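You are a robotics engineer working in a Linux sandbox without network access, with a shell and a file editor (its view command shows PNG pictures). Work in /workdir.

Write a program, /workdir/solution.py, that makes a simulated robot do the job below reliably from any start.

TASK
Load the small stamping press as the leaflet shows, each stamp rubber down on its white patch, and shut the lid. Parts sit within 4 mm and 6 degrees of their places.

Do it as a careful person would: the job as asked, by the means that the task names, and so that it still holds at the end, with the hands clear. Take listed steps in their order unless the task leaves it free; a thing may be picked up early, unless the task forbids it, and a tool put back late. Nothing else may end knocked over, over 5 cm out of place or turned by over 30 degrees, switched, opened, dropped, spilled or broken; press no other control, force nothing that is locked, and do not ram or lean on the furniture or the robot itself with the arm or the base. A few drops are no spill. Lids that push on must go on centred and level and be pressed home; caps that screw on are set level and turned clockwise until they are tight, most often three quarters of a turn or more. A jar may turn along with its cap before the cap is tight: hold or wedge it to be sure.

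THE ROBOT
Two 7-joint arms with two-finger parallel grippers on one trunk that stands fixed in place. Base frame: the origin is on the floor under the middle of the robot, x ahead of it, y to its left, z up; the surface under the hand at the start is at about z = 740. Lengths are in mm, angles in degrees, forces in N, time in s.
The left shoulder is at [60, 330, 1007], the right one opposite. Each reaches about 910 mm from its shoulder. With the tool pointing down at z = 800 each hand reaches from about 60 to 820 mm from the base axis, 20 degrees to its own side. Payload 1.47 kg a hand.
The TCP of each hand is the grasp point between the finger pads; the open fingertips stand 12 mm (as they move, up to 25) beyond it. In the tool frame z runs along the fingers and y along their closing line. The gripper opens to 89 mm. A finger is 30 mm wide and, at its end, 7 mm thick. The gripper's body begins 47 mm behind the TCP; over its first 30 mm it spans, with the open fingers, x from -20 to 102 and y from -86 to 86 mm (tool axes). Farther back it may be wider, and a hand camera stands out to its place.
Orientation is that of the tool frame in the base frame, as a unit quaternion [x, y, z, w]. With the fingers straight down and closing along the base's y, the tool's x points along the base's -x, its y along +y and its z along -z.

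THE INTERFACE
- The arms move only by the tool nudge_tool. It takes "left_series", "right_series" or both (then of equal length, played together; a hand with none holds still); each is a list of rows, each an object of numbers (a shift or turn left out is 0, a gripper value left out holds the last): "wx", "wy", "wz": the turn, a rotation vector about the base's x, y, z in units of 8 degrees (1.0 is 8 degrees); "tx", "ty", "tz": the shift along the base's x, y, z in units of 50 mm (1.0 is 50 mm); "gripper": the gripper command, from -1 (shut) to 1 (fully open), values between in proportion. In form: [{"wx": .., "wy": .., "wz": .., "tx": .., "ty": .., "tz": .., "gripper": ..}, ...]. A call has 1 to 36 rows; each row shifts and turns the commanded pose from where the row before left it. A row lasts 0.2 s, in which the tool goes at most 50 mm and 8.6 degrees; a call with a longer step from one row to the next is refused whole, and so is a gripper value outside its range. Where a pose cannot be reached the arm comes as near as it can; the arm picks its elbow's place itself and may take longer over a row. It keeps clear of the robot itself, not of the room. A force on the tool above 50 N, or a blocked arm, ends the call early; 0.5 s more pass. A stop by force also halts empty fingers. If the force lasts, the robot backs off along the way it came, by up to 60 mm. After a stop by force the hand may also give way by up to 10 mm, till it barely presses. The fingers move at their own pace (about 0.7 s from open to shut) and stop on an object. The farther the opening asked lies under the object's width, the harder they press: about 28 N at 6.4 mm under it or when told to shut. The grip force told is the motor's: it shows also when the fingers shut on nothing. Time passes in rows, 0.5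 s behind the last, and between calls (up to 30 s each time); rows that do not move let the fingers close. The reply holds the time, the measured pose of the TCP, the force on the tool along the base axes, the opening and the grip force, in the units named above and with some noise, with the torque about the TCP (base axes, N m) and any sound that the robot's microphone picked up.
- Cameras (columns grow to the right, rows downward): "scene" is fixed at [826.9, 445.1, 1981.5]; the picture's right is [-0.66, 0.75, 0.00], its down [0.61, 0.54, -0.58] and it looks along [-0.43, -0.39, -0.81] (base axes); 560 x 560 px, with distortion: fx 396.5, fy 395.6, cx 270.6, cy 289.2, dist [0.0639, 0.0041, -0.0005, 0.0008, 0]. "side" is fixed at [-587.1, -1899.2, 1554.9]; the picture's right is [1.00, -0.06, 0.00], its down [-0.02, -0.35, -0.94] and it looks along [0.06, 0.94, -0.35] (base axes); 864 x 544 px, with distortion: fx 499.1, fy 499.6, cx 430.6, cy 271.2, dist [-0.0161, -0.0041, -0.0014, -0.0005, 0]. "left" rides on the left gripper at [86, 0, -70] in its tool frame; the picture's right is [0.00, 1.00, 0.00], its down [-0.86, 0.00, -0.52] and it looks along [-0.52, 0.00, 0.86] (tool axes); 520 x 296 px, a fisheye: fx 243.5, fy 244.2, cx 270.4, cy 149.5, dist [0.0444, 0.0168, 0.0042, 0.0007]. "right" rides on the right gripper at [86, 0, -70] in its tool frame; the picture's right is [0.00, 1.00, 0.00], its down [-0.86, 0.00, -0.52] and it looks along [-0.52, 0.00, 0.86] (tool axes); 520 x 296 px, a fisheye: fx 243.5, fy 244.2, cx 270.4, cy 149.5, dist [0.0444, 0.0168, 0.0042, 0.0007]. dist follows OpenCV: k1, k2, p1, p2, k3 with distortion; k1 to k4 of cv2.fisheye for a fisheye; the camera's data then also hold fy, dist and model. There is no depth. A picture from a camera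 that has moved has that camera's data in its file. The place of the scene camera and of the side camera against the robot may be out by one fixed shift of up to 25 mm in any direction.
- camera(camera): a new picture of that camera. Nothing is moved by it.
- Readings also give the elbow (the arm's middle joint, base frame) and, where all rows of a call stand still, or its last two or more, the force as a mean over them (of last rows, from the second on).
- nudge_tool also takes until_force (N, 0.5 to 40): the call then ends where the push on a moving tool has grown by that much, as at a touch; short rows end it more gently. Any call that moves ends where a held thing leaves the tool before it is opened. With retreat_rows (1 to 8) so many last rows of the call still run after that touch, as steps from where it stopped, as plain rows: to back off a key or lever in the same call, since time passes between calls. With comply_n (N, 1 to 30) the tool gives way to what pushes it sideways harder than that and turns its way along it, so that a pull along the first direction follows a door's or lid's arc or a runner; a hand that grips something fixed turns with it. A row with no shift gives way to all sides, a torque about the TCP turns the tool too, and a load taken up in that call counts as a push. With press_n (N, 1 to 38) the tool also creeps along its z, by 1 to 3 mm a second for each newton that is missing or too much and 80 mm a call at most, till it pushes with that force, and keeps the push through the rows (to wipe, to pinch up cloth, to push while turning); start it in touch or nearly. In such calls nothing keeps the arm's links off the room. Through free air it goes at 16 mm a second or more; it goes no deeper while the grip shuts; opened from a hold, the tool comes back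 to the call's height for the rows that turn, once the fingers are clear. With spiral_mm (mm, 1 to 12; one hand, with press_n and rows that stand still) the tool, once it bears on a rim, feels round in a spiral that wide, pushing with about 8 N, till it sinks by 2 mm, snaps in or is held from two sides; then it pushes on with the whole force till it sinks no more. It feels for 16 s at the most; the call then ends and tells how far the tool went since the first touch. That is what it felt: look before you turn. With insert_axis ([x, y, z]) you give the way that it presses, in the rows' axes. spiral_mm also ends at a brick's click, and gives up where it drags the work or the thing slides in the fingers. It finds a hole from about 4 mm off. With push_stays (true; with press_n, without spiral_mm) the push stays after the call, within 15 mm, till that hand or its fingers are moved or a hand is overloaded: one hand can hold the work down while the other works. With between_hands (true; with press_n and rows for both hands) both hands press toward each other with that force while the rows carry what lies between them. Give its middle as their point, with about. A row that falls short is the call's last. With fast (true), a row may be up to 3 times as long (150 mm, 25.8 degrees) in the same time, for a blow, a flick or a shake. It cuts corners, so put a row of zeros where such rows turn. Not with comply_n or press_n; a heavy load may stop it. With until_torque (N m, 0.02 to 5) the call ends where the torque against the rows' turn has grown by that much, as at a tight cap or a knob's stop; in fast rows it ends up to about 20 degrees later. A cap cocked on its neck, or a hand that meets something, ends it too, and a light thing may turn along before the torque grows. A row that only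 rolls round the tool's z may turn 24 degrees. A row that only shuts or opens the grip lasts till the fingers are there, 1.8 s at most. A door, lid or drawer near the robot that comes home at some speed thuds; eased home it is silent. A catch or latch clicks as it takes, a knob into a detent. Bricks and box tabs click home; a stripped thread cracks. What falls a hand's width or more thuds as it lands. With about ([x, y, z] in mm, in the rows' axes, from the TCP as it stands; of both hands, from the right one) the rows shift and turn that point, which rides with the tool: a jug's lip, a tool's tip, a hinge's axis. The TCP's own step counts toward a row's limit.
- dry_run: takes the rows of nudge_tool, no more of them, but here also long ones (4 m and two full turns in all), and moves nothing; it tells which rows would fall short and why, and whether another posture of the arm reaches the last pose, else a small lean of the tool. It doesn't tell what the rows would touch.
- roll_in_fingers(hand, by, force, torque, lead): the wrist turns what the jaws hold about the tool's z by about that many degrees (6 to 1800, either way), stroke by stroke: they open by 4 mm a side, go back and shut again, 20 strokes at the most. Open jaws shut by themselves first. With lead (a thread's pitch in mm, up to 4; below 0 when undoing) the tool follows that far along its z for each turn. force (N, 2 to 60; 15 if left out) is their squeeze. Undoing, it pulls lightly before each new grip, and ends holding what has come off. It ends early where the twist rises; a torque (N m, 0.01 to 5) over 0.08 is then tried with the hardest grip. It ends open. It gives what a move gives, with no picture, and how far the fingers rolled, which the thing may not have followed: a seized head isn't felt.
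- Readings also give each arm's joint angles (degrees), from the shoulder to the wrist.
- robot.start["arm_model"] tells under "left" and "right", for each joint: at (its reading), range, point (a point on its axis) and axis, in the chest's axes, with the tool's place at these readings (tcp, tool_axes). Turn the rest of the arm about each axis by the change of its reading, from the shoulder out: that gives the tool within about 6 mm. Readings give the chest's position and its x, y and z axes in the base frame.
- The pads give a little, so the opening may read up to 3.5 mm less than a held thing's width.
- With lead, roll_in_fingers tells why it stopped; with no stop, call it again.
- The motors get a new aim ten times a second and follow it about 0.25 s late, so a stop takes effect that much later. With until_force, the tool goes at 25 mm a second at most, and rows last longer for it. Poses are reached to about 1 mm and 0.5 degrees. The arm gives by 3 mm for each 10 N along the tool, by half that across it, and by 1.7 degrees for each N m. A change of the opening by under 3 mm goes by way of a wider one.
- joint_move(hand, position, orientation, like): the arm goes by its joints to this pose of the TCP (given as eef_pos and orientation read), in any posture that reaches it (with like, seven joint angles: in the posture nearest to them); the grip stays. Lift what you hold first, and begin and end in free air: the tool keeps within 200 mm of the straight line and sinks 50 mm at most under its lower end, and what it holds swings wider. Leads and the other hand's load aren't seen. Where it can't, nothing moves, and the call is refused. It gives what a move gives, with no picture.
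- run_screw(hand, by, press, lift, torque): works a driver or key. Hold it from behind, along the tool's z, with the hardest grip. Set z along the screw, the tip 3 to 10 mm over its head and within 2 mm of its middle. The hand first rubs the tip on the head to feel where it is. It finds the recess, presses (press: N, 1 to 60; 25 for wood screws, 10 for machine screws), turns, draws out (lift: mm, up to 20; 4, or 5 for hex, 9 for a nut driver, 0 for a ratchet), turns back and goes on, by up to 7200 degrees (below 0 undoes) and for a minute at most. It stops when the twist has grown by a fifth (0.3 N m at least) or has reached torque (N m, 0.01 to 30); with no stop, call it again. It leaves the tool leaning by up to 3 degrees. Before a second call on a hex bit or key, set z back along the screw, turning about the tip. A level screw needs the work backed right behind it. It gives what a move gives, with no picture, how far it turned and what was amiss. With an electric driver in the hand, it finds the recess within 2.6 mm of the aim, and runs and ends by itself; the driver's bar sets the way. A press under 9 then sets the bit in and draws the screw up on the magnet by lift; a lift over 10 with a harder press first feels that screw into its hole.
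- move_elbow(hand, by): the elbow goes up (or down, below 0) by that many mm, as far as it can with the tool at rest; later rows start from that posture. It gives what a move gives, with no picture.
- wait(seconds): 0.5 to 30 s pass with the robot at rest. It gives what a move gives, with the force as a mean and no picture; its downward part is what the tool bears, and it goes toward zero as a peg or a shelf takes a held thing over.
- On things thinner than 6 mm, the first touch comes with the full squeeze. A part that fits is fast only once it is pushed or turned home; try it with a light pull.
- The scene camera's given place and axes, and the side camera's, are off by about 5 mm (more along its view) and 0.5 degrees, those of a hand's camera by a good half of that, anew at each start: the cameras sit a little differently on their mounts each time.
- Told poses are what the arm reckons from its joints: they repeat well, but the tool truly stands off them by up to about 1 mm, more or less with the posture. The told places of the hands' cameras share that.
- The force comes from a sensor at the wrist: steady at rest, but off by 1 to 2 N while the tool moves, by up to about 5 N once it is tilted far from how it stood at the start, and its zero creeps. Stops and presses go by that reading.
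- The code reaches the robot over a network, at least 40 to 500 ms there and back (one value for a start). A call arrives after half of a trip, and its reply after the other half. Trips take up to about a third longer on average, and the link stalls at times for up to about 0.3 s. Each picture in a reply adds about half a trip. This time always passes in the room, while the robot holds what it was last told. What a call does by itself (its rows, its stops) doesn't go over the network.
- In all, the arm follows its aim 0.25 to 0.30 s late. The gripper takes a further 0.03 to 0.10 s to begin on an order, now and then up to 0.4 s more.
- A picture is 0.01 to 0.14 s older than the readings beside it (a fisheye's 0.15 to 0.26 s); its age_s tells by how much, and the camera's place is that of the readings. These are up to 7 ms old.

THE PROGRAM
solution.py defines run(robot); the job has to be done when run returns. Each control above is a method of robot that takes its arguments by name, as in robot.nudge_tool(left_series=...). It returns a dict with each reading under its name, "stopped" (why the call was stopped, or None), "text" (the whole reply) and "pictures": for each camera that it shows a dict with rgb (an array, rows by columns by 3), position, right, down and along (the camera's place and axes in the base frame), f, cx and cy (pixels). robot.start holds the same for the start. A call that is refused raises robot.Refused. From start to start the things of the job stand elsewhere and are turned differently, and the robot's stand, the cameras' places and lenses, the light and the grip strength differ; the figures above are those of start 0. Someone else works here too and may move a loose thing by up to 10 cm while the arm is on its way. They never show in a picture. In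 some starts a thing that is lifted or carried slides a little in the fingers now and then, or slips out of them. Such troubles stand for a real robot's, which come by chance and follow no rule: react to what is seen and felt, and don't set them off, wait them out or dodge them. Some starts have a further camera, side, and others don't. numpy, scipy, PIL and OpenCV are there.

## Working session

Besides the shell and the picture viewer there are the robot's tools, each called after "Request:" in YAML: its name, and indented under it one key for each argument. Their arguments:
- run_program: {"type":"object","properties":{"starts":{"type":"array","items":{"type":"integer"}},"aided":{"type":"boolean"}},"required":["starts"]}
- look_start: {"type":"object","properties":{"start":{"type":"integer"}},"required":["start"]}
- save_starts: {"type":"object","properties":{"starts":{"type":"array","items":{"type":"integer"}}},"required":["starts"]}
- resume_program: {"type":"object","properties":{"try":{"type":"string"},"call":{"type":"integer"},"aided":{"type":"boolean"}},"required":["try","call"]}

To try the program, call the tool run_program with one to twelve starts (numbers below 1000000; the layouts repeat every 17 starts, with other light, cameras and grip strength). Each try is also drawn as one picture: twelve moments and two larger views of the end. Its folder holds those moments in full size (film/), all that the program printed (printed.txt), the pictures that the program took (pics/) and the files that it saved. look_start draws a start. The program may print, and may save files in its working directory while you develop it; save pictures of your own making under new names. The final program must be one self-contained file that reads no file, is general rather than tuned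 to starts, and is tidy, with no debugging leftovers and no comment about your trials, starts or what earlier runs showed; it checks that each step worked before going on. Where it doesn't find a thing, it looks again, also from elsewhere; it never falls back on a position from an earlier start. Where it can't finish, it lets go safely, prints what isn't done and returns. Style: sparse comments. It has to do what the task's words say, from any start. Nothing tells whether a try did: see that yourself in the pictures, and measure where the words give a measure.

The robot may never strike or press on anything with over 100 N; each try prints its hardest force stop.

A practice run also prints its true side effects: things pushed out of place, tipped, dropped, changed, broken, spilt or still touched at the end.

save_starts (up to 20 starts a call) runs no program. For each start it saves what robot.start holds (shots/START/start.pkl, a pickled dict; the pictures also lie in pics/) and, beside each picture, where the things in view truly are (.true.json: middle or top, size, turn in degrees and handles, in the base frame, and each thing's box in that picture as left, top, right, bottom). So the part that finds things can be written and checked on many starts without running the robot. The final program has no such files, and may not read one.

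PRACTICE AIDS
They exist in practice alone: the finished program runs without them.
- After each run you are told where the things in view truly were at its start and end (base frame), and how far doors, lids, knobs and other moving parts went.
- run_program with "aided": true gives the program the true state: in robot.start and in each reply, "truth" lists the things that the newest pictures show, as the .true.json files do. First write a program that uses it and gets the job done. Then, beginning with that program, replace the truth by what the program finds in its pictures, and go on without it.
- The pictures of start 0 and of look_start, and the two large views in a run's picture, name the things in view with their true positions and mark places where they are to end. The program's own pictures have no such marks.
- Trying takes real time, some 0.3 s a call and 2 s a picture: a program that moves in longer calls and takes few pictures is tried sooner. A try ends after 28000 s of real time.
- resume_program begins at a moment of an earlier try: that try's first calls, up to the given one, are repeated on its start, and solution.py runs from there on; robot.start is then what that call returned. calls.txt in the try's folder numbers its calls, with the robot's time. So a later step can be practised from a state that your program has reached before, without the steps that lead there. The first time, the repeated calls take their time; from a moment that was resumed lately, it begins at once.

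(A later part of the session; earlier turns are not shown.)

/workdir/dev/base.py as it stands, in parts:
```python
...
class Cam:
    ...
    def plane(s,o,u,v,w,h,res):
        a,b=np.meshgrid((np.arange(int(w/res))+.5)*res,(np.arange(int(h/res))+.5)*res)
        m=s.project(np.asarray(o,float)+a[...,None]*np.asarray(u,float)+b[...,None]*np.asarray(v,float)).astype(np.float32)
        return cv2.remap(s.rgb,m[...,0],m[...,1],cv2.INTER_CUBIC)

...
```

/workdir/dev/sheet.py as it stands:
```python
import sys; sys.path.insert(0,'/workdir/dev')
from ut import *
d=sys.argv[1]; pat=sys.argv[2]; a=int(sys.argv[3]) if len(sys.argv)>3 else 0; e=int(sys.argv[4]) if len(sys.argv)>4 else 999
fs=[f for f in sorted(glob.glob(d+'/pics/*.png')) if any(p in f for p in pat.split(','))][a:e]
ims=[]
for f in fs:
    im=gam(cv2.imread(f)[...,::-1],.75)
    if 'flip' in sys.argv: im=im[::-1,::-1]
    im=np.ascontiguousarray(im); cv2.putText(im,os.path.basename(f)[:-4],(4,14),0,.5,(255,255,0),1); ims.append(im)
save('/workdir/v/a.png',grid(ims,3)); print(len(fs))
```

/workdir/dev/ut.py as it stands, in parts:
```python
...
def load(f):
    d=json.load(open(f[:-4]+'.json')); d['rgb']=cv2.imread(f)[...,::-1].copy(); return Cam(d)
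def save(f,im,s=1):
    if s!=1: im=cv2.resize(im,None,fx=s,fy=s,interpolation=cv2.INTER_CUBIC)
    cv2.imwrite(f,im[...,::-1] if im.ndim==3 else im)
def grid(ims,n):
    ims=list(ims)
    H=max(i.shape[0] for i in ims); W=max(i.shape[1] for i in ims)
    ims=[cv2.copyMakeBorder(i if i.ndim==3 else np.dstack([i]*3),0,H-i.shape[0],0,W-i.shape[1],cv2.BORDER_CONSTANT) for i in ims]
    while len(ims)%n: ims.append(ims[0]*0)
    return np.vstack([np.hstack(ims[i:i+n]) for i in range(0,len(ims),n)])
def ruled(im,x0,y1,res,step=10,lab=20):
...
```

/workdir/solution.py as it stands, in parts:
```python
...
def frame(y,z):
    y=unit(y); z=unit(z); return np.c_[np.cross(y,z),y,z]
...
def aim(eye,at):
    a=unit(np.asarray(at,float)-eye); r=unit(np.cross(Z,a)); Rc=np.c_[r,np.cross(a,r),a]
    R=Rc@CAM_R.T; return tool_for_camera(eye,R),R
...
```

View /workdir/v/a.png

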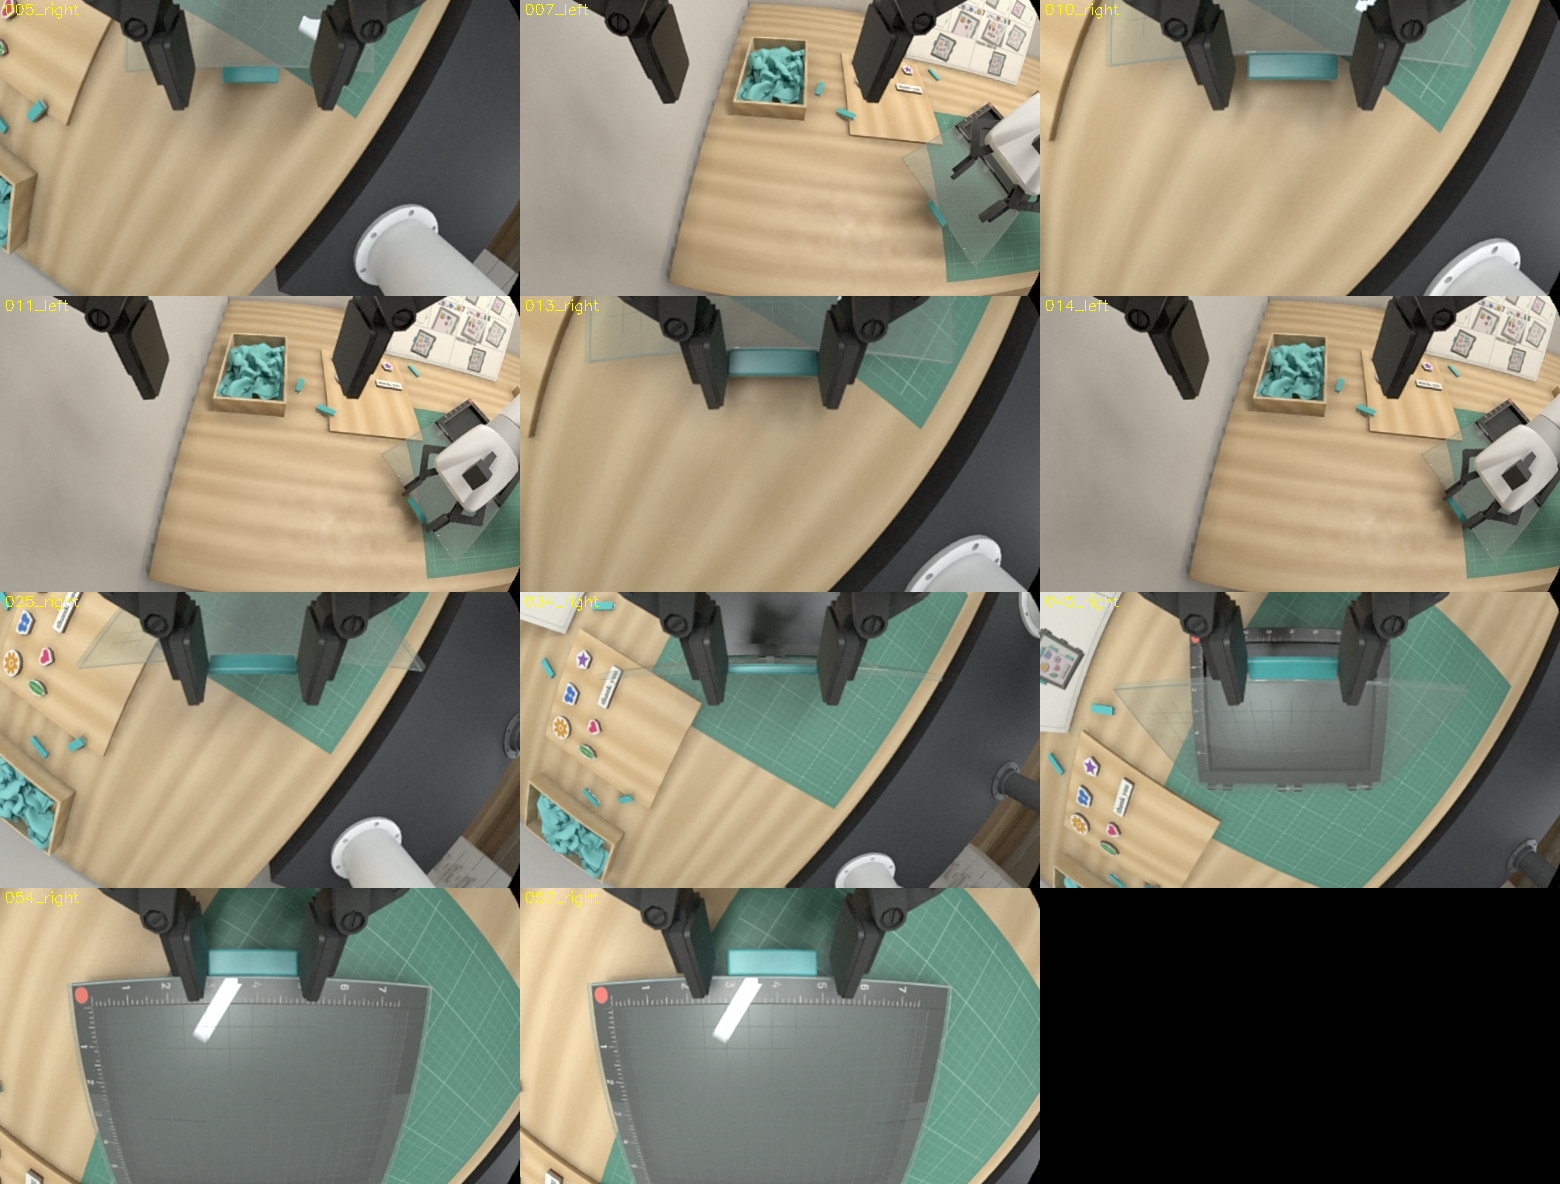

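```bash
cd /workdir; python3 - <<'E'
import sys; sys.path.insert(0,'dev')
from ut import *
from base import *
import pickle
ims=[]
for s,c in ((0,'scene'),(15,'left'),(11,'left'),(11,'scene')):
    d=pickle.load(open(f'shots/{s}/start.pkl','rb'))
    im=Cam(d['pictures'][c]).plane([1200,900,740],-Y,-X,1800,1200,2.2)
    ims.append(ruled(im,-900,1200,2.2,100,200))
save('v/a.png',grid(ims,2))
fs=sorted(glob.glob('runs/004_start0/pics/*.png'))[4:]
T={'daisy':(695,362,22),'butterfly':(695,298,22),'star':(697,234,21),'leaf':(628,370,22),'heart':(628,322,22),'greeting':(628,248,21)}
ims=[]
for n,(x,y,i) in T.items():
    w=80 if n=='greeting' else 50
    ims.append(ruled(load(fs[i]).plane([x+25,y+w/2,756],-Y,-X,w,50,.1),-w/2,25,.1,5,10))
save('v/b.png',np.vstack([np.hstack(ims[:3]+[ims[0][:,:300]*0]),np.hstack(ims[3:])]))
E
```

```text
(no output)
```

View /workdir/v/a.png

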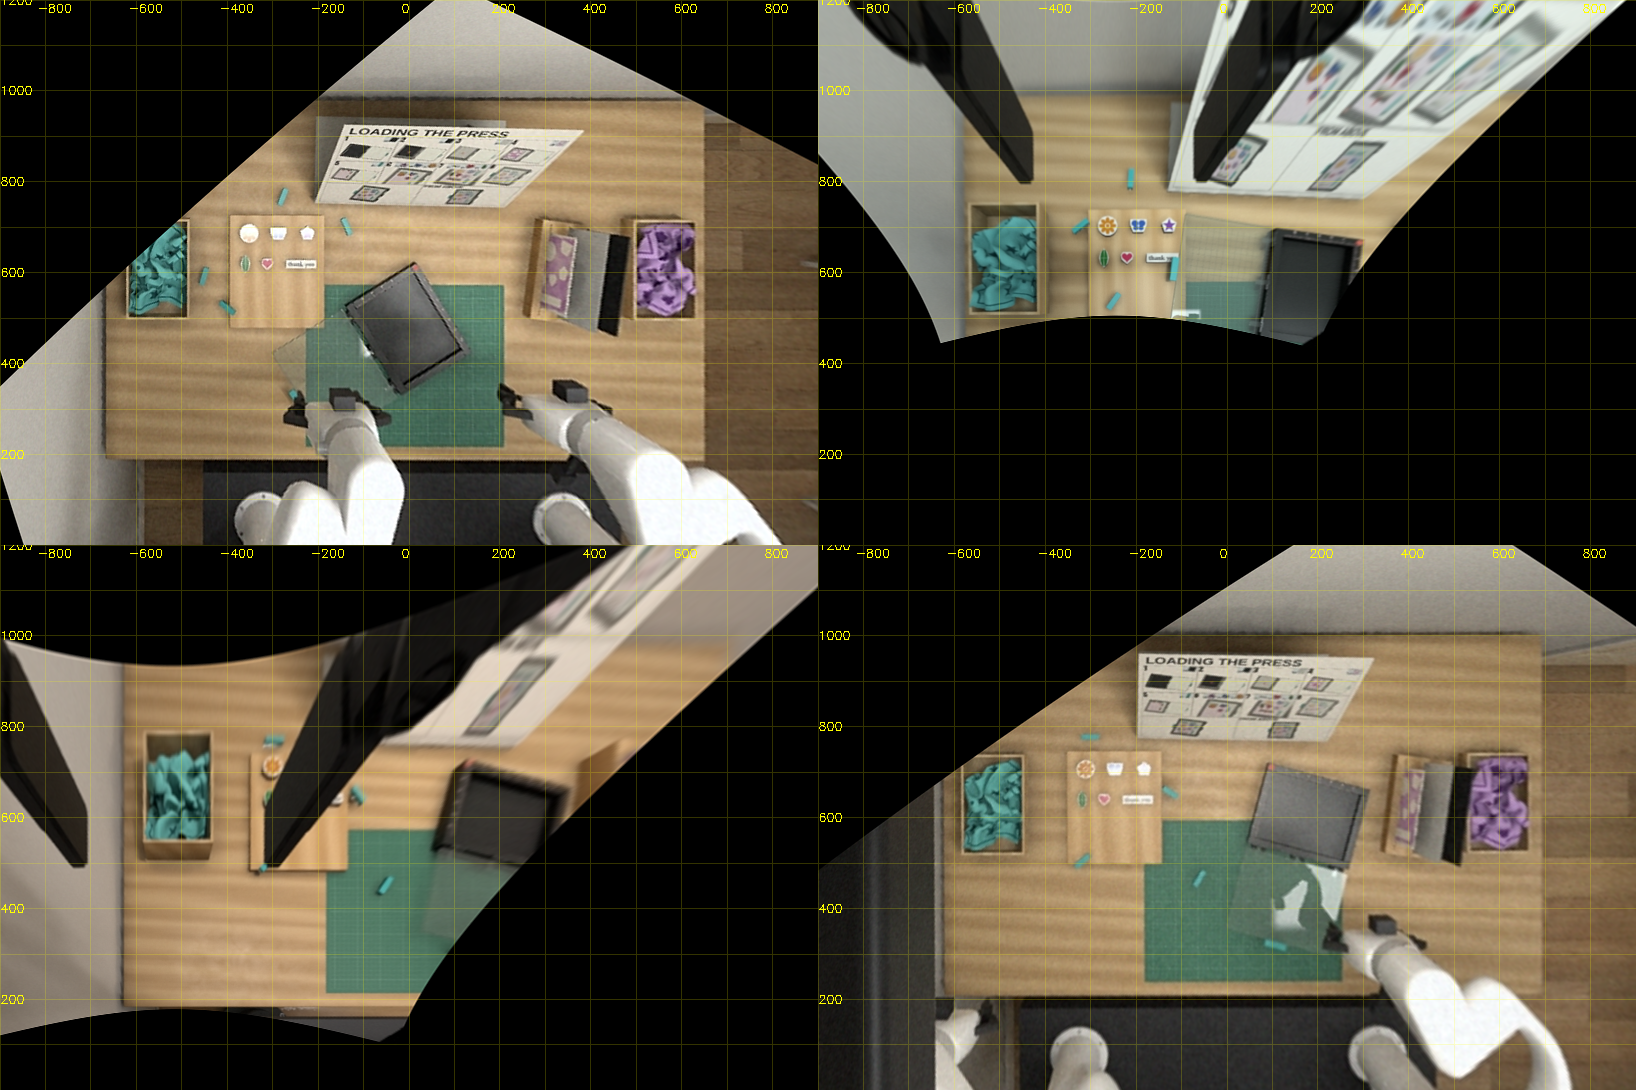

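View /workdir/v/b.png

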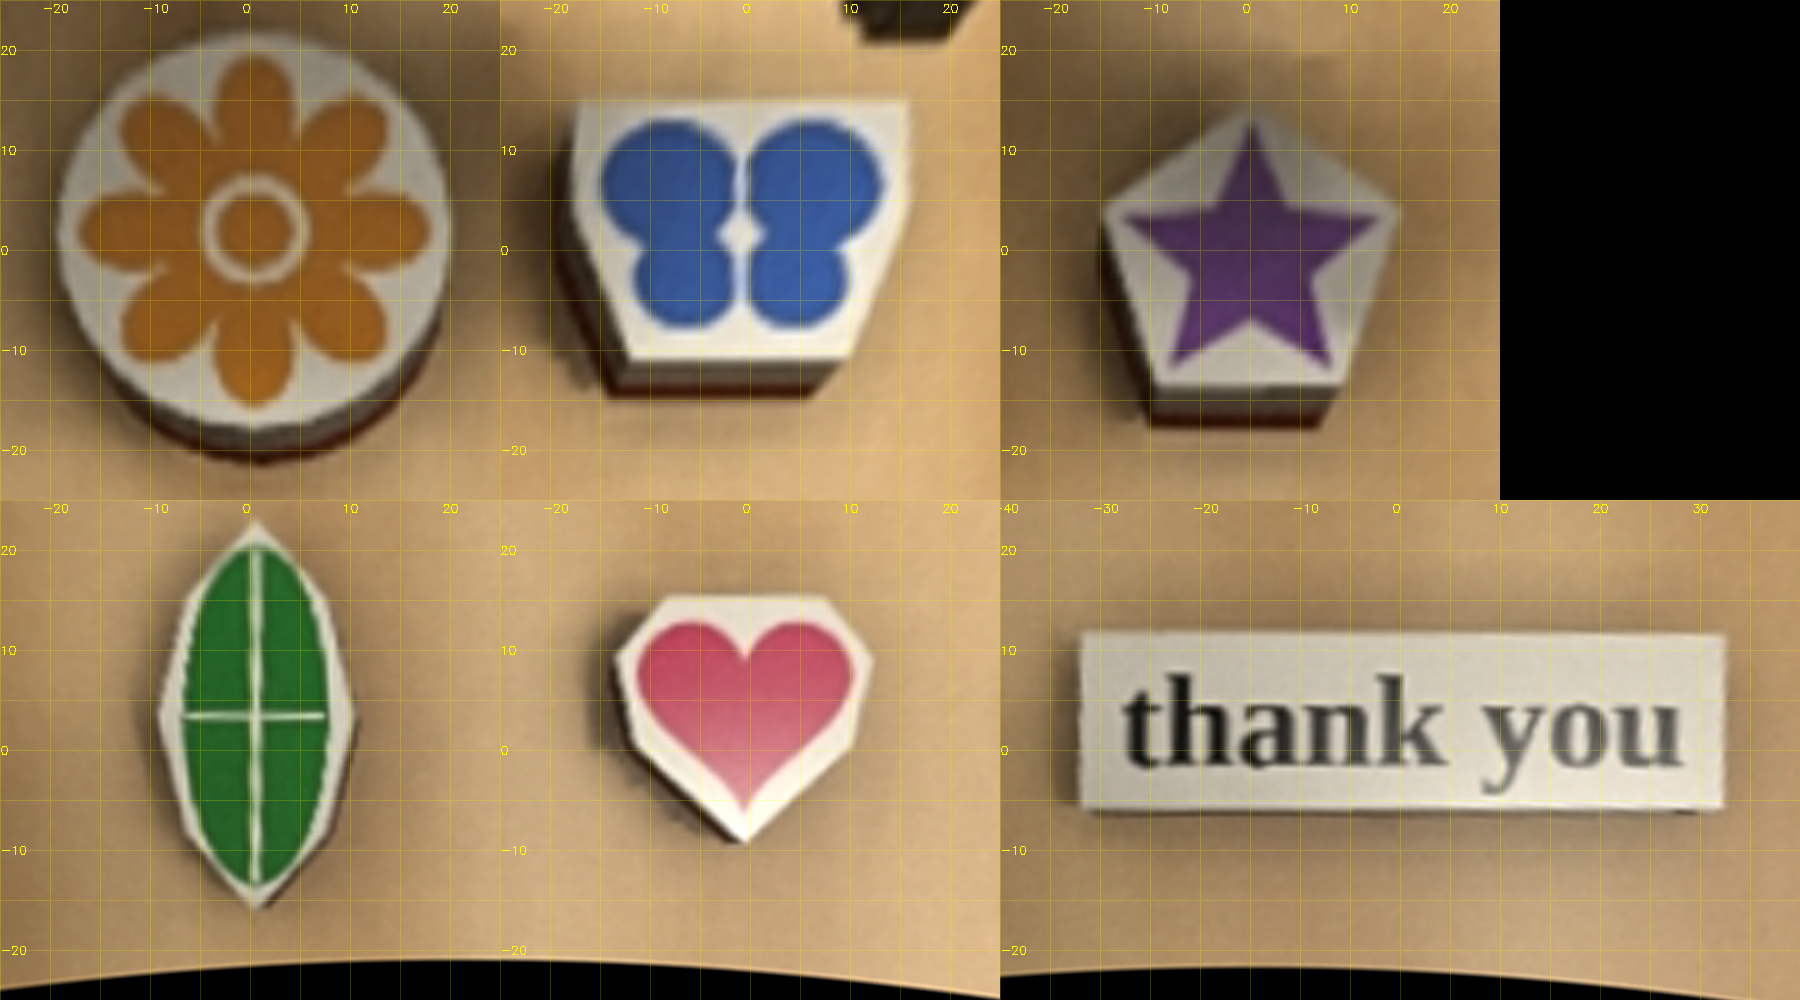

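```bash
cd /workdir; cat > dev/p1.py <<'E'
"""Loads the small stamping press as its leaflet shows and shuts the lid.

Lengths are in mm and angles in degrees. The press frame has its origin in the middle of the well,
x toward the hinge and the red dot at (-x, -y); heights are always those of the base frame.
"""
import itertools
from dataclasses import dataclass

import cv2
import numpy as np
from scipy import ndimage
from scipy.optimize import least_squares
from scipy.spatial.transform import Rotation

X, Y, Z = np.eye(3)
DOWN = np.diag([-1.0, 1.0, -1.0])
TABLE = 740.0
CAMERA_AT = np.array([86.0, 0.0, -70.0])


class Trouble(Exception):
    """A step that could not be carried out."""


# ---------------------------------------------------------------- geometry

def vec(*values):
    return np.array(values, float)


def unit(v):
    return np.asarray(v, float) / np.linalg.norm(v)


def rot(axis, degrees):
    return cv2.Rodrigues(np.asarray(axis, float) * np.radians(degrees))[0]


def turn_of(R):
    return np.degrees(Rotation.from_matrix(R).as_rotvec())


def wrap(angle, period=360.0):
    return (angle + period / 2) % period - period / 2


def heading(v):
    return float(np.degrees(np.arctan2(v[1], v[0])))


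def cos(degrees):
    return np.cos(np.radians(degrees))


def sin(degrees):
    return np.sin(np.radians(degrees))


@dataclass
class Pose:
    p: np.ndarray
    R: np.ndarray

    @staticmethod
    def flat(x, y, z=0.0, yaw=0.0):
        return Pose(vec(x, y, z), rot(Z, yaw))

    def __matmul__(self, other):
        if isinstance(other, Pose):
            return Pose(self.p + self.R @ other.p, self.R @ other.R)
        return np.asarray(other, float) @ self.R.T + self.p

    def __add__(self, shift):
        return Pose(self.p + shift, self.R)

    @property
    def inv(self):
        return Pose(-self.R.T @ self.p, self.R.T)

    @property
    def yaw(self):
        return heading(self.R[:, 0])

    def toward(self, other, share):
        turn = turn_of(other.R @ self.R.T)
        return Pose(self.p + share * (other.p - self.p), rot(turn, share) @ self.R)

    def gap(self, other):
        """Horizontal distance and turn about the vertical from here to the other pose."""
        return float(np.linalg.norm((other.p - self.p)[:2])), float(wrap(other.yaw - self.yaw))


@dataclass
class Box:
    pose: Pose
    half: tuple

    def distance(self, points):
        d = np.abs(self.pose.inv @ points) - self.half
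        return np.linalg.norm(np.maximum(d, 0), axis=-1) + np.minimum(d.max(-1), 0)

    def corners(self):
        return self.pose @ (np.array(list(itertools.product((-1, 1), repeat=3))) * self.half)


# ---------------------------------------------------------------- the arms

def tip_reach(opening):
    """How far the fingertips stand beyond the TCP."""
    return float(np.sqrt(55.0 ** 2 - (opening / 2 - 8.5) ** 2) - 29.5)


def hand_spheres(opening):
    knuckle = [(0, s * (44 + 0.38 * opening), -42 - 0.25 * opening, 10) for s in (-1, 1)]
    return np.array(knuckle + [(0, -25, -72, 30), (0, 25, -72, 30), (0, -14, -120, 38), (0, 14, -120, 38),
                               (-42, 0, -100, 24), (0, 0, -175, 46), (0, 0, -235, 50), (88, 0, -82, 22)], float)


def finger_spheres(opening):
    return np.array([(x, s * (opening / 2 + 5), z, 9) for x in (-8, 8) for s in (-1, 1)
                     for z in (-12, tip_reach(opening) - 8)], float)


class Chain:
    """Kinematics of one arm."""

    def __init__(self, model, chest):
        self.at = np.array(model["at"])
        self.range = np.array(model["range"])
        self.points = chest @ np.array(model["point"])
        self.axes = np.array([unit(chest.R @ a) for a in model["axis"]])
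        self.tool = chest @ Pose(np.array(model["tcp"]),
                                 Rotation.from_matrix(np.array(model["tool_axes"]).T).as_matrix())
        self.shoulder = self.points[0]

    def forward(self, q):
        R, t, points, axes = np.eye(3), np.zeros(3), np.empty((7, 3)), np.empty((7, 3))
        for i, turn in enumerate(self.axes * np.radians(q - self.at)[:, None]):
            points[i], axes[i] = R @ self.points[i] + t, R @ self.axes[i]
            R = R @ cv2.Rodrigues(turn)[0]
            t = points[i] - R @ self.points[i]
        return Pose(t, R) @ self.tool, points, axes

    def inverse(self, goal, q, fixed=None):
        q = np.array(q, float)
        for _ in range(30):
            tool, points, axes = self.forward(q)
            error = np.r_[(goal.p - tool.p) / 300, cv2.Rodrigues(goal.R @ tool.R.T)[0].ravel()]
            if np.abs(error).max() < 2e-3:
                return q
            J = np.r_[np.cross(axes, tool.p - points).T / 300, axes.T]
            if fixed is not None:
                J[:, fixed] = 0
            error *= min(1.0, 0.5 / np.linalg.norm(error))
            q += np.degrees(J.T @ np.linalg.solve(J @ J.T + 2e-3 * np.eye(6), error))
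        return None

    def postures(self, goal):
        """Joint angles that reach the goal, the elbow highest first."""
        wrist = goal @ vec(0, 0, -247) - self.shoulder
        if np.linalg.norm(wrist) > 725:
            return
        sense = np.sign(self.axes[0, 2])
        q = vec(sense * heading(wrist), np.linalg.norm(wrist) / 7 - 58, 0, 195 - np.linalg.norm(wrist) / 5, 0, 70, 0)
        tool, _, axes = self.forward(q)
        q[6] = turn_of(goal.R @ tool.R.T) @ axes[6]
        middle = self.inverse(goal, q, fixed=2)
        last = {s: q if middle is None else middle for s in (-1, 0, 1)}
        for swivel in (0, 20, -20, 40, -40, 60, -60, 80, -80):
            seed = last[np.sign(swivel)].copy()
            seed[0] -= (swivel - seed[2]) * cos(seed[1])
            seed[2] = swivel
            found = self.inverse(goal, seed, fixed=2)
            if found is not None:
                last[np.sign(swivel)] = found
                yield np.r_[found[:6], wrap(found[6])]

    def slack(self, q):
        """Degrees to the nearest joint limit or to the stretched elbow."""
        return float(min((q - self.range[:, 0]).min(), (self.range[:, 1] - q).min(), q[3] - 32))

    def spheres(self, q, hand):
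        tool, points, _ = self.forward(q)
        upper = [np.r_[points[0] + s * (points[3] - points[0]), 72] for s in (0.3, 0.65, 1.0)]
        fore = [np.r_[points[3] + s * (points[5] - points[3]), 62] for s in (0.25, 0.5, 0.75, 1.0)]
        return np.r_[upper, fore, np.c_[tool @ hand[:, :3], hand[:, 3]]]


class Arm:
    def __init__(self, robot, side, state, room):
        self.robot, self.side, self.state, self.room = robot, side, state, room
        chest = Pose(np.array(state["chest position"]), np.array(state["chest axes"]).T)
        self.chain = Chain(state["arm_model"][side], chest)
        self.aim = self.pose
        self.mount = np.zeros(6)
        self.other = None
        self.settled = True

    def _read(self, name):
        return np.array(self.state[f"{self.side}_{name}"], float)

    @property
    def pose(self):
        return Pose(self._read("eef_pos"), Rotation.from_quat(self._read("orientation")).as_matrix())

    @property
    def q(self):
        return self._read("joint angles")

    @property
    def opening(self):
        return float(self._read("opening"))

    def _call(self, control, **arguments):
        reply = getattr(self.robot, control)(**arguments)
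        self.state.update(reply)
        return reply

    # planning

    def room_for(self, q, hand, beside=None):
        """Least distance of the arm from the room and from the other arm."""
        own = self.chain.spheres(q, hand)
        if beside is None:
            beside = self.other.chain.spheres(self.other.q, hand_spheres(self.other.opening))
        apart = np.linalg.norm(own[:, None, :3] - beside[:, :3], axis=2) - own[:, 3:] - beside[:, 3]
        return min([apart.min() - 10, (own[:, 2] - own[:, 3]).min() - TABLE]
                   + [(box.distance(own[:, :3]) - own[:, 3]).min() for box in self.room.values()])

    def plan(self, poses, opening, beside=None):
        """The best first posture for following the poses, as (cost, joint angles), or None."""
        path = [poses[0]]
        for a, b in zip(poses, poses[1:]):
            n = int(max(np.linalg.norm(b.p - a.p) / 120, np.linalg.norm(turn_of(b.R @ a.R.T)) / 40)) + 1
            path += [a.toward(b, (i + 1) / n) for i in range(n)]
        hand, best = hand_spheres(opening), None
        for first in self.chain.postures(poses[0]):
            q, slack, room = first, 90.0, 90.0
            for pose in path:
                q = self.chain.inverse(pose, q)
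                if q is None:
                    break
                slack, room = min(slack, self.chain.slack(q)), min(room, self.room_for(q, hand, beside))
                if slack < 4 or room < 6:
                    break
            else:
                cost = abs(first[2]) / 40 + max(0, 22 - slack) / 5 + max(0, 25 - room) / 6
                if best is None or cost < best[0]:
                    best = cost, first
            if best is not None and best[0] <= abs(first[2]) / 40 + 0.5:
                break
        return best

    def _way_is_free(self, way, hand):
        for a, b in zip(way, way[1:]):
            ends = [self.chain.spheres(q, hand) for q in (a, b)]
            floor = min([TABLE + 45] + [(s[:, 2] - s[:, 3]).min() - 2 for s in ends])
            least = min([15] + [self.room_for(q, hand) - 2 for q in (a, b)])
            for share in np.linspace(0, 1, int(np.abs(b - a).max() / 8) + 3)[1:-1]:
                q = a + share * (b - a)
                s = self.chain.spheres(q, hand)
                if (s[:, 2] - s[:, 3]).min() < floor or self.room_for(q, hand) < least:
                    return False
        return True

    def _raised(self, q, rise):
        tool = self.chain.forward(q)[0]
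        out = (tool.p - self.chain.shoulder) * (1, 1, 0)
        raised = self.chain.inverse(tool + (Z * rise - unit(out) * 0.6 * rise * (np.linalg.norm(out) > 480)), q)
        return raised if raised is not None and self.chain.slack(raised) > 1 else None

    # moving

    def travel(self, goal, q, load=None):
        """Goes through free air to the goal, in the posture q. The load is given as spheres in the tool frame."""
        hand = np.r_[hand_spheres(self.opening), finger_spheres(self.opening), np.zeros((0, 4)) if load is None else load]
        for rises in sorted(itertools.product((0, 50, 120, 200), repeat=2), key=sum):
            vias = [self._raised(end, rise) for end, rise in zip((self.q, q), rises) if rise]
            if any(via is None for via in vias) or not self._way_is_free([self.q] + vias + [q], hand):
                continue
            try:
                for via in vias:
                    self._joint_move(self.chain.forward(via)[0], via)
                self._joint_move(goal, q)
                return
            except self.robot.Refused:
                continue
        raise Trouble(f"the {self.side} arm finds no free way")

    def _joint_move(self, goal, q):
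        reply = self._call("joint_move", hand=self.side, position=goal.p.tolist(),
                           orientation=Rotation.from_matrix(goal.R).as_quat().tolist(), like=q.tolist())
        self.aim, self.settled = self.pose if reply["stopped"] else goal, False
        if reply["stopped"]:
            raise Trouble(f"the {self.side} arm was stopped on its way: {reply['stopped']}")

    def reach(self, goal):
        plan = self.plan([goal], self.opening)
        if plan is not None:
            self.travel(goal, plan[1])
        return plan is not None

    def follow(self, *poses, speed=150.0, guard=None):
        """Moves the tool straight through the poses. Returns why it was stopped, or None."""
        rows = []
        for a, b in zip((self.aim,) + poses, poses):
            shift, turn = b.p - a.p, turn_of(b.R @ a.R.T)
            n = int(max(np.linalg.norm(shift) / (0.2 * speed), np.linalg.norm(turn) / 8)) + 1
            rows += [dict(zip(("tx", "ty", "tz", "wx", "wy", "wz"), (np.r_[shift / 50, turn / 8] / n).tolist()))] * n
        extra = {} if guard is None else {"until_force": guard}
        self.settled = False
        for i in range(0, len(rows), 36):
            reply = self._call("nudge_tool", **{f"{self.side}_series": rows[i:i + 36]}, **extra)
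            if reply["stopped"]:
                self.aim = self.pose
                return reply["stopped"]
        self.aim = poses[-1] if np.linalg.norm(poses[-1].p - self.pose.p) < 4 else self.pose
        return None

    def trim(self, goal, within=0.5):
        """Takes out what the last move left over."""
        for _ in range(3):
            now = self.pose
            turn = goal.R @ now.R.T
            if np.linalg.norm(goal.p - now.p) < within and np.linalg.norm(turn_of(turn)) < 0.3:
                break
            self.follow(Pose(self.aim.p + 0.8 * (goal.p - now.p), rot(turn_of(turn), 0.8) @ self.aim.R), speed=30)
            self.aim = goal

    def grip(self, opening):
        self._call("nudge_tool", **{f"{self.side}_series": [{"gripper": float(np.clip(opening / 44.5 - 1, -1, 1))}]})
        return self.opening

    def look(self):
        if not self.settled:
            self._call("wait", seconds=0.5)
            self.settled = True
        picture = self._call("camera", camera=self.side)["pictures"][self.side]
        return View(picture, self, self.pose, self.opening)


# ---------------------------------------------------------------- pictures

class View:
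    """One picture of a hand camera, placed with the arm's measured camera mount."""

    def __init__(self, picture, arm, tool, opening):
        self.rgb = np.ascontiguousarray(picture["rgb"]).astype(np.float32)
        self.arm, self.tool, self.opening = arm, tool, opening
        axes = np.array([picture["right"], picture["down"], picture["along"]], float).T
        self.told = Pose(np.array(picture["position"], float), Rotation.from_matrix(axes).as_matrix())
        self.focal = vec(picture["f"], picture.get("fy", picture["f"]))
        self.centre = vec(picture["cx"], picture["cy"])
        self.dist = np.array(picture["dist"], float)

    def camera(self, mount=None):
        mount = self.arm.mount if mount is None else mount
        return self.told @ Pose(mount[:3], rot(mount[3:], 1))

    def project(self, points, mount=None):
        q = self.camera(mount).inv @ points
        r = np.hypot(q[..., 0], q[..., 1]) + 1e-9
        t = np.minimum(np.arctan2(r, q[..., 2]), 1.5)
        return q[..., :2] * (t * np.polyval(np.r_[self.dist[::-1], 1], t * t) / r)[..., None] * self.focal + self.centre
E
cat > dev/x1.py <<'E'

import pickle
def dump(name,obj): pickle.dump(obj,open(name,'wb'))
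def eye_pose(eye,yaw,pitch=0):
    R=rot(Z,yaw)@rot(Y,pitch)@DOWN
    return Pose(np.asarray(eye,float)-R@CAMERA_AT,R)
LOG=[]
def snap(a,tag,extra=None):
    v=a.look()
    LOG.append(dict(tag=tag,side=a.side,pic=a.state['pictures'][a.side],tool=(v.tool.p,v.tool.R),opening=v.opening,truth=a.state.get('truth'),extra=extra))
    return v
def setup(robot):
    state=dict(robot.start)
    room={'wall':Box(Pose.flat(500,1060,1000),(2000,500,2000)),'leaflet':Box(Pose(vec(860,0,860),rot(Y,27)),(40,320,170))}
    L,R=Arm(robot,'left',state,room),Arm(robot,'right',state,room); L.other,R.other=R,L
    return state,room,L,R
PARK={'left':Pose(vec(300,330,1030),rot(Z,180)@DOWN),'right':Pose(vec(300,-400,1030),rot(Z,180)@DOWN)}
E
cat > dev/e4.py <<'E'
def run(robot):
    state,room,L,R=setup(robot)
    T={t['name']:t for t in robot.start['truth']}
    pr=T['small stamping press']; P=Pose.flat(*pr['centre'][:2],0,pr['yaw'])@Pose.flat(-3.5,0)
    room['rack']=Box(Pose.flat(620,-360,820),(200,180,80))
    def go(a,pose,tag):
        plan=a.plan([pose],a.opening)
        if plan is None: print(tag,'unreachable'); return False
        t=state['t']; a.travel(pose,plan[1]); print(tag,np.round(plan[1]),np.round(a.q-plan[1]),round(state['t']-t,1)); 
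        if tag!='park': snap(a,tag)
        return True
    try:
        go(L,PARK['left'],'park')
        for a,spots in ((R,[((540,-160,1120),90),((560,-180,1120),-90)]),(L,[((580,150,1100),90),((560,400,1100),-90)])):
            for eye,yaw in spots: go(a,eye_pose(eye,yaw,10),'survey')
            az=heading(P.p-a.chain.shoulder)
            for k,(dyaw,h) in enumerate(((55,200),(140,270),(220,200),(305,270))):
                for back in (0,40,80,120,160):
                    d=rot(Z,az+dyaw)@X
                    eye=P.p+Z*(758+h)-d*h*0.3-rot(Z,az)@X*back
                    pose=eye_pose(eye,az+dyaw,10)
                    if a.plan([pose],89) is not None: go(a,pose,'press'); break
                else: print('no view',k)
            go(a,PARK[a.side],'park')
    finally:
        dump('log.pkl',dict(log=LOG,truth=robot.start['truth']))
E
cat dev/p1.py dev/x1.py dev/e4.py > solution.py
```

```text
(no output)
```

Request:
run_program:
  starts: [2,11]
  aided: true

```text
start 2: the program ran to its end; ended at 74 s after 39 calls; force stops 0; side effects: none; picture: runs/010_start2/film.png
truly, at the start (base frame, mm): small stamping press middle [616.0, -42.0, 749.0], turned 89.0 degrees; daisy rubber stamp middle [695.0, 362.0, 752.0], turned 90.0 degrees; butterfly rubber stamp middle [695.0, 298.0, 752.0], turned 90.0 degrees; star rubber stamp middle [697.0, 234.0, 752.0], turned 90.0 degrees; leaf rubber stamp middle [628.0, 370.0, 752.0], turned 90.0 degrees; heart rubber stamp middle [628.0, 322.0, 752.0], turned 90.0 degrees; greeting rubber stamp middle [628.0, 248.0, 752.0], turned 90.0 degrees; teal magnet middle [712.0, 426.0, 744.0], turned -147.0 degrees; teal magnet middle [765.0, 394.0, 744.0], turned 95.0 degrees; teal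 magnet middle [779.0, 452.0, 744.0], turned -35.0 degrees; teal magnet middle [459.0, 56.0, 744.0], turned 54.0 degrees; lilac card panel middle [601.0, -279.0, 803.0], turned -108.0 degrees; magnetic grid sheet middle [589.0, -317.0, 820.0], turned -108.0 degrees; thick foam pad middle [577.0, -355.0, 820.0], turned 72.0 degrees; small press lid middle [619.0, 148.0, 760.0], turned to 178.0 degrees (shut 0.0, open 178.0)
truly, at the end (base frame, mm): small stamping press middle [616.0, -42.0, 749.0], turned 89.0 degrees; daisy rubber stamp middle [695.0, 362.0, 752.0], turned 90.0 degrees; butterfly rubber stamp middle [695.0, 298.0, 752.0], turned 90.0 degrees; star rubber stamp middle [697.0, 234.0, 752.0], turned 90.0 degrees; greeting rubber stamp middle [628.0, 248.0, 752.0], turned 90.0 degrees; teal magnet middle [459.0, 56.0, 744.0], turned 54.0 degrees; lilac card panel middle [601.0, -279.0, 803.0], turned -108.0 degrees; magnetic grid sheet middle [589.0, -317.0, 820.0], turned -108.0 degrees; thick foam pad middle [577.0, -355.0, 820.0], turned 72.0 degrees; sheet holder middle [589.0, -317.0, 756.0], turned -108.0 degrees; stamp board middle [610.0, 300.0, 744.0], turned -90.0 degrees; purple napkin middle [623.0, -535.0, 764.0], its own corners [[561.0, -467.0, 744.0], [557.0, -581.0, 744.0], [682.0, -576.0, 744.0], [646.0, -508.0, 788.0]], 30% lying open
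truly, parts that move: small press lid turns from 0 (shut) to 178 (open) degrees: 178 at the start, 178 to 178 on the way, 178 at the end
park [  0. -49.   0. 145.  -0.  83.   0.] [ 0. -0.  0.  0. -0. -0.  0.] 3.5
survey [ 31.  16.   0.  85.  -9.  84. 122.] [ 3.  0. -3. -0.  1. -0. -1.] 6.1
survey [  4.   4.   0. 101.  10.  74. -88.] [-1. -0.  1.  0.  0. -0. -0.] 5.4
press [ 31.  43.   0.  70.  -8.  74. 131.] [ 1.  0. -2. -0.  1.  0. -1.] 5.6
press [29. 27.  0. 87. -8. 59. 45.] [-0.  0.  0. -0. -0.  0.  0.] 2.9
press [ 24.  28.   0.  97.   9.  48. -48.] [-1. -0.  1.  0. -1. -0.  1.] 3.3
press [  25.   37.    0.   68.    8.   81. -129.] [-0. -0.  0.  0.  0. -0. -0.] 2.8
park [-16. -46.   0. 144.  -0.  82. -16.] [ 0. -0. -0.  0. -0. -0.  0.] 3.5
survey [  8.   9.   0.  99.  10.  71. -86.] [-1.  0.  1.  0.  0. -0. -0.] 2.6
survey [  5.   5.   0. 104. -10.  73.  98.] [  9.   0. -10.  -0.   1.  -0.  -1.] 4.9
press [  30.   58.    0.   43.    8.   85. -130.] [-0.  0.  1. -0. -1.  0.  1.] 5.7
press [ 32.  37.   0.  70.   7.  65. -44.] [-1.  0.  1. -0. -1.  0.  0.] 3.0
press [37. 37.  0. 83. -8. 53. 47.] [-0.  0.  0. -0. -0.  0.  0.] 3.1
press [ 36.  55.   0.  38.  -8.  94. 127.] [ 1. -0. -2.  0.  2. -0. -1.] 2.8
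park [  0. -49.   0. 145.  -0.  83.   0.] [ 0. -0.  0.  0. -0. -0.  0.] 3.8

start 11: the program ran to its end; ended at 69 s after 40 calls; force stops 0; side effects: none; picture: runs/010_start11/film.png
truly, at the start (base frame, mm): small stamping press middle [587.0, -175.0, 749.0], turned 165.0 degrees; daisy rubber stamp middle [695.0, 312.0, 752.0], turned 90.0 degrees; butterfly rubber stamp middle [695.0, 248.0, 752.0], turned 90.0 degrees; star rubber stamp middle [696.0, 184.0, 752.0], turned 90.0 degrees; leaf rubber stamp middle [628.0, 320.0, 752.0], turned 90.0 degrees; heart rubber stamp middle [627.0, 272.0, 752.0], turned 90.0 degrees; greeting rubber stamp middle [628.0, 198.0, 752.0], turned 90.0 degrees; teal magnet middle [493.0, 320.0, 752.0], turned 131.0 degrees; teal magnet middle [452.0, 63.0, 744.0], turned 148.0 degrees; teal magnet middle [643.0, 127.0, 748.0], turned 57.0 degrees; teal magnet middle [766.0, 303.0, 744.0], turned -90.0 degrees; lilac card panel middle [616.0, -370.0, 803.0], turned -98.0 degrees; magnetic grid sheet middle [610.0, -410.0, 820.0], turned -98.0 degrees; thick foam pad middle [605.0, -449.0, 820.0], turned 82.0 degrees; small press lid middle [404.0, -126.0, 760.0], turned to 178.0 degrees (shut 0.0, open 178.0); sheet holder middle [610.0, -410.0, 756.0], turned -98.0 degrees
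truly, at the end (base frame, mm): small stamping press middle [587.0, -175.0, 749.0], turned 165.0 degrees; daisy rubber stamp middle [695.0, 312.0, 752.0], turned 90.0 degrees; butterfly rubber stamp middle [695.0, 248.0, 752.0], turned 90.0 degrees; star rubber stamp middle [696.0, 184.0, 752.0], turned 90.0 degrees; leaf rubber stamp middle [628.0, 320.0, 752.0], turned 90.0 degrees; heart rubber stamp middle [627.0, 272.0, 752.0], turned 90.0 degrees; greeting rubber stamp middle [628.0, 198.0, 752.0], turned 90.0 degrees; teal magnet middle [493.0, 320.0, 752.0], turned 131.0 degrees; teal magnet middle [452.0, 63.0, 744.0], turned 148.0 degrees; teal magnet middle [643.0, 127.0, 748.0], turned 57.0 degrees; teal magnet middle [766.0, 303.0, 744.0], turned -90.0 degrees; lilac card panel middle [616.0, -370.0, 803.0], turned -98.0 degrees; magnetic grid sheet middle [610.0, -410.0, 820.0], turned -98.0 degrees; thick foam pad middle [605.0, -449.0, 820.0], turned 82.0 degrees; small press lid middle [404.0, -126.0, 760.0], turned to 178.0 degrees (shut 0.0, open 178.0); sheet holder middle [610.0, -410.0, 756.0], turned -98.0 degrees
truly, parts that move: small press lid turns from 0 (shut) to 178 (open) degrees: 178 at the start, 178 to 178 on the way, 178 at the end
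park [  0. -49.   0. 145.  -0.  83.   0.] [ 0. -0.  0.  0. -0.  0.  0.] 3.6
survey [ 31.  16.   0.  85.  -9.  84. 122.] [ 2.  0. -3. -0.  1.  0. -1.] 5.9
survey [  4.   4.   0. 101.  10.  74. -88.] [-1.  0.  2. -0. -0.  0.  0.] 5.1
press [ 20.  27.   0.  95.  -9.  64. 133.] [ 1.  0. -1. -0.  1.  0. -0.] 5.3
press [ 18.  13.   0. 107.  -8.  53.  46.] [-1.  0.  1. -0. -0.  0.  0.] 2.6
press [ 13.  15.   0. 116.  10.  42. -50.] [-3.  0.  3.  0. -1. -0.  1.] 2.8
press [  14.   21.    0.   93.    8.   72. -130.] [-0.  0.  1. -0. -0.  0.  0.] 2.5
park [-16. -46.   0. 144.   0.  82. -16.] [-1. -0.  0. -0.  0.  0. -0.] 3.1
survey [  8.   9.   0.  99.  10.  71. -86.] [ 0.  0. -0. -0.  0.  0.  0.] 2.7
survey [  5.   5.   0. 104. -10.  73.  98.] [ 10.  -0. -11.   0.   1.  -1.  -1.] 4.6
press [  40.   51.    0.   56.    8.   80. -131.] [-2.  0.  4.  0. -4. -0.  1.] 5.4
press [ 42.  44.   0.  60.   7.  69. -44.] [-0.  0.  1. -0. -1.  0.  0.] 3.8
press [46. 53.  0. 55. -7. 65. 45.] [-0. -0.  0.  0. -0. -0.  0.] 2.7
press [ 46.  46.   0.  53.  -8.  87. 128.] [ 1. -0. -1.  1.  1. -1. -0.] 2.5
park [  0. -49.   0. 145.  -0.  83.   0.] [ 0. -0. -0.  0. -0. -0.  0.] 3.4
```

```bash
cd /workdir; ls runs | tail -2; d=$(ls -d runs/* | tail -1); ls $d;  python3 dev/sheet.py $d left,right 2 21
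```

```text
010_start11
010_start2
calls.txt
film
film.png
log.pkl
pics
printed.txt
solution.py
12
```

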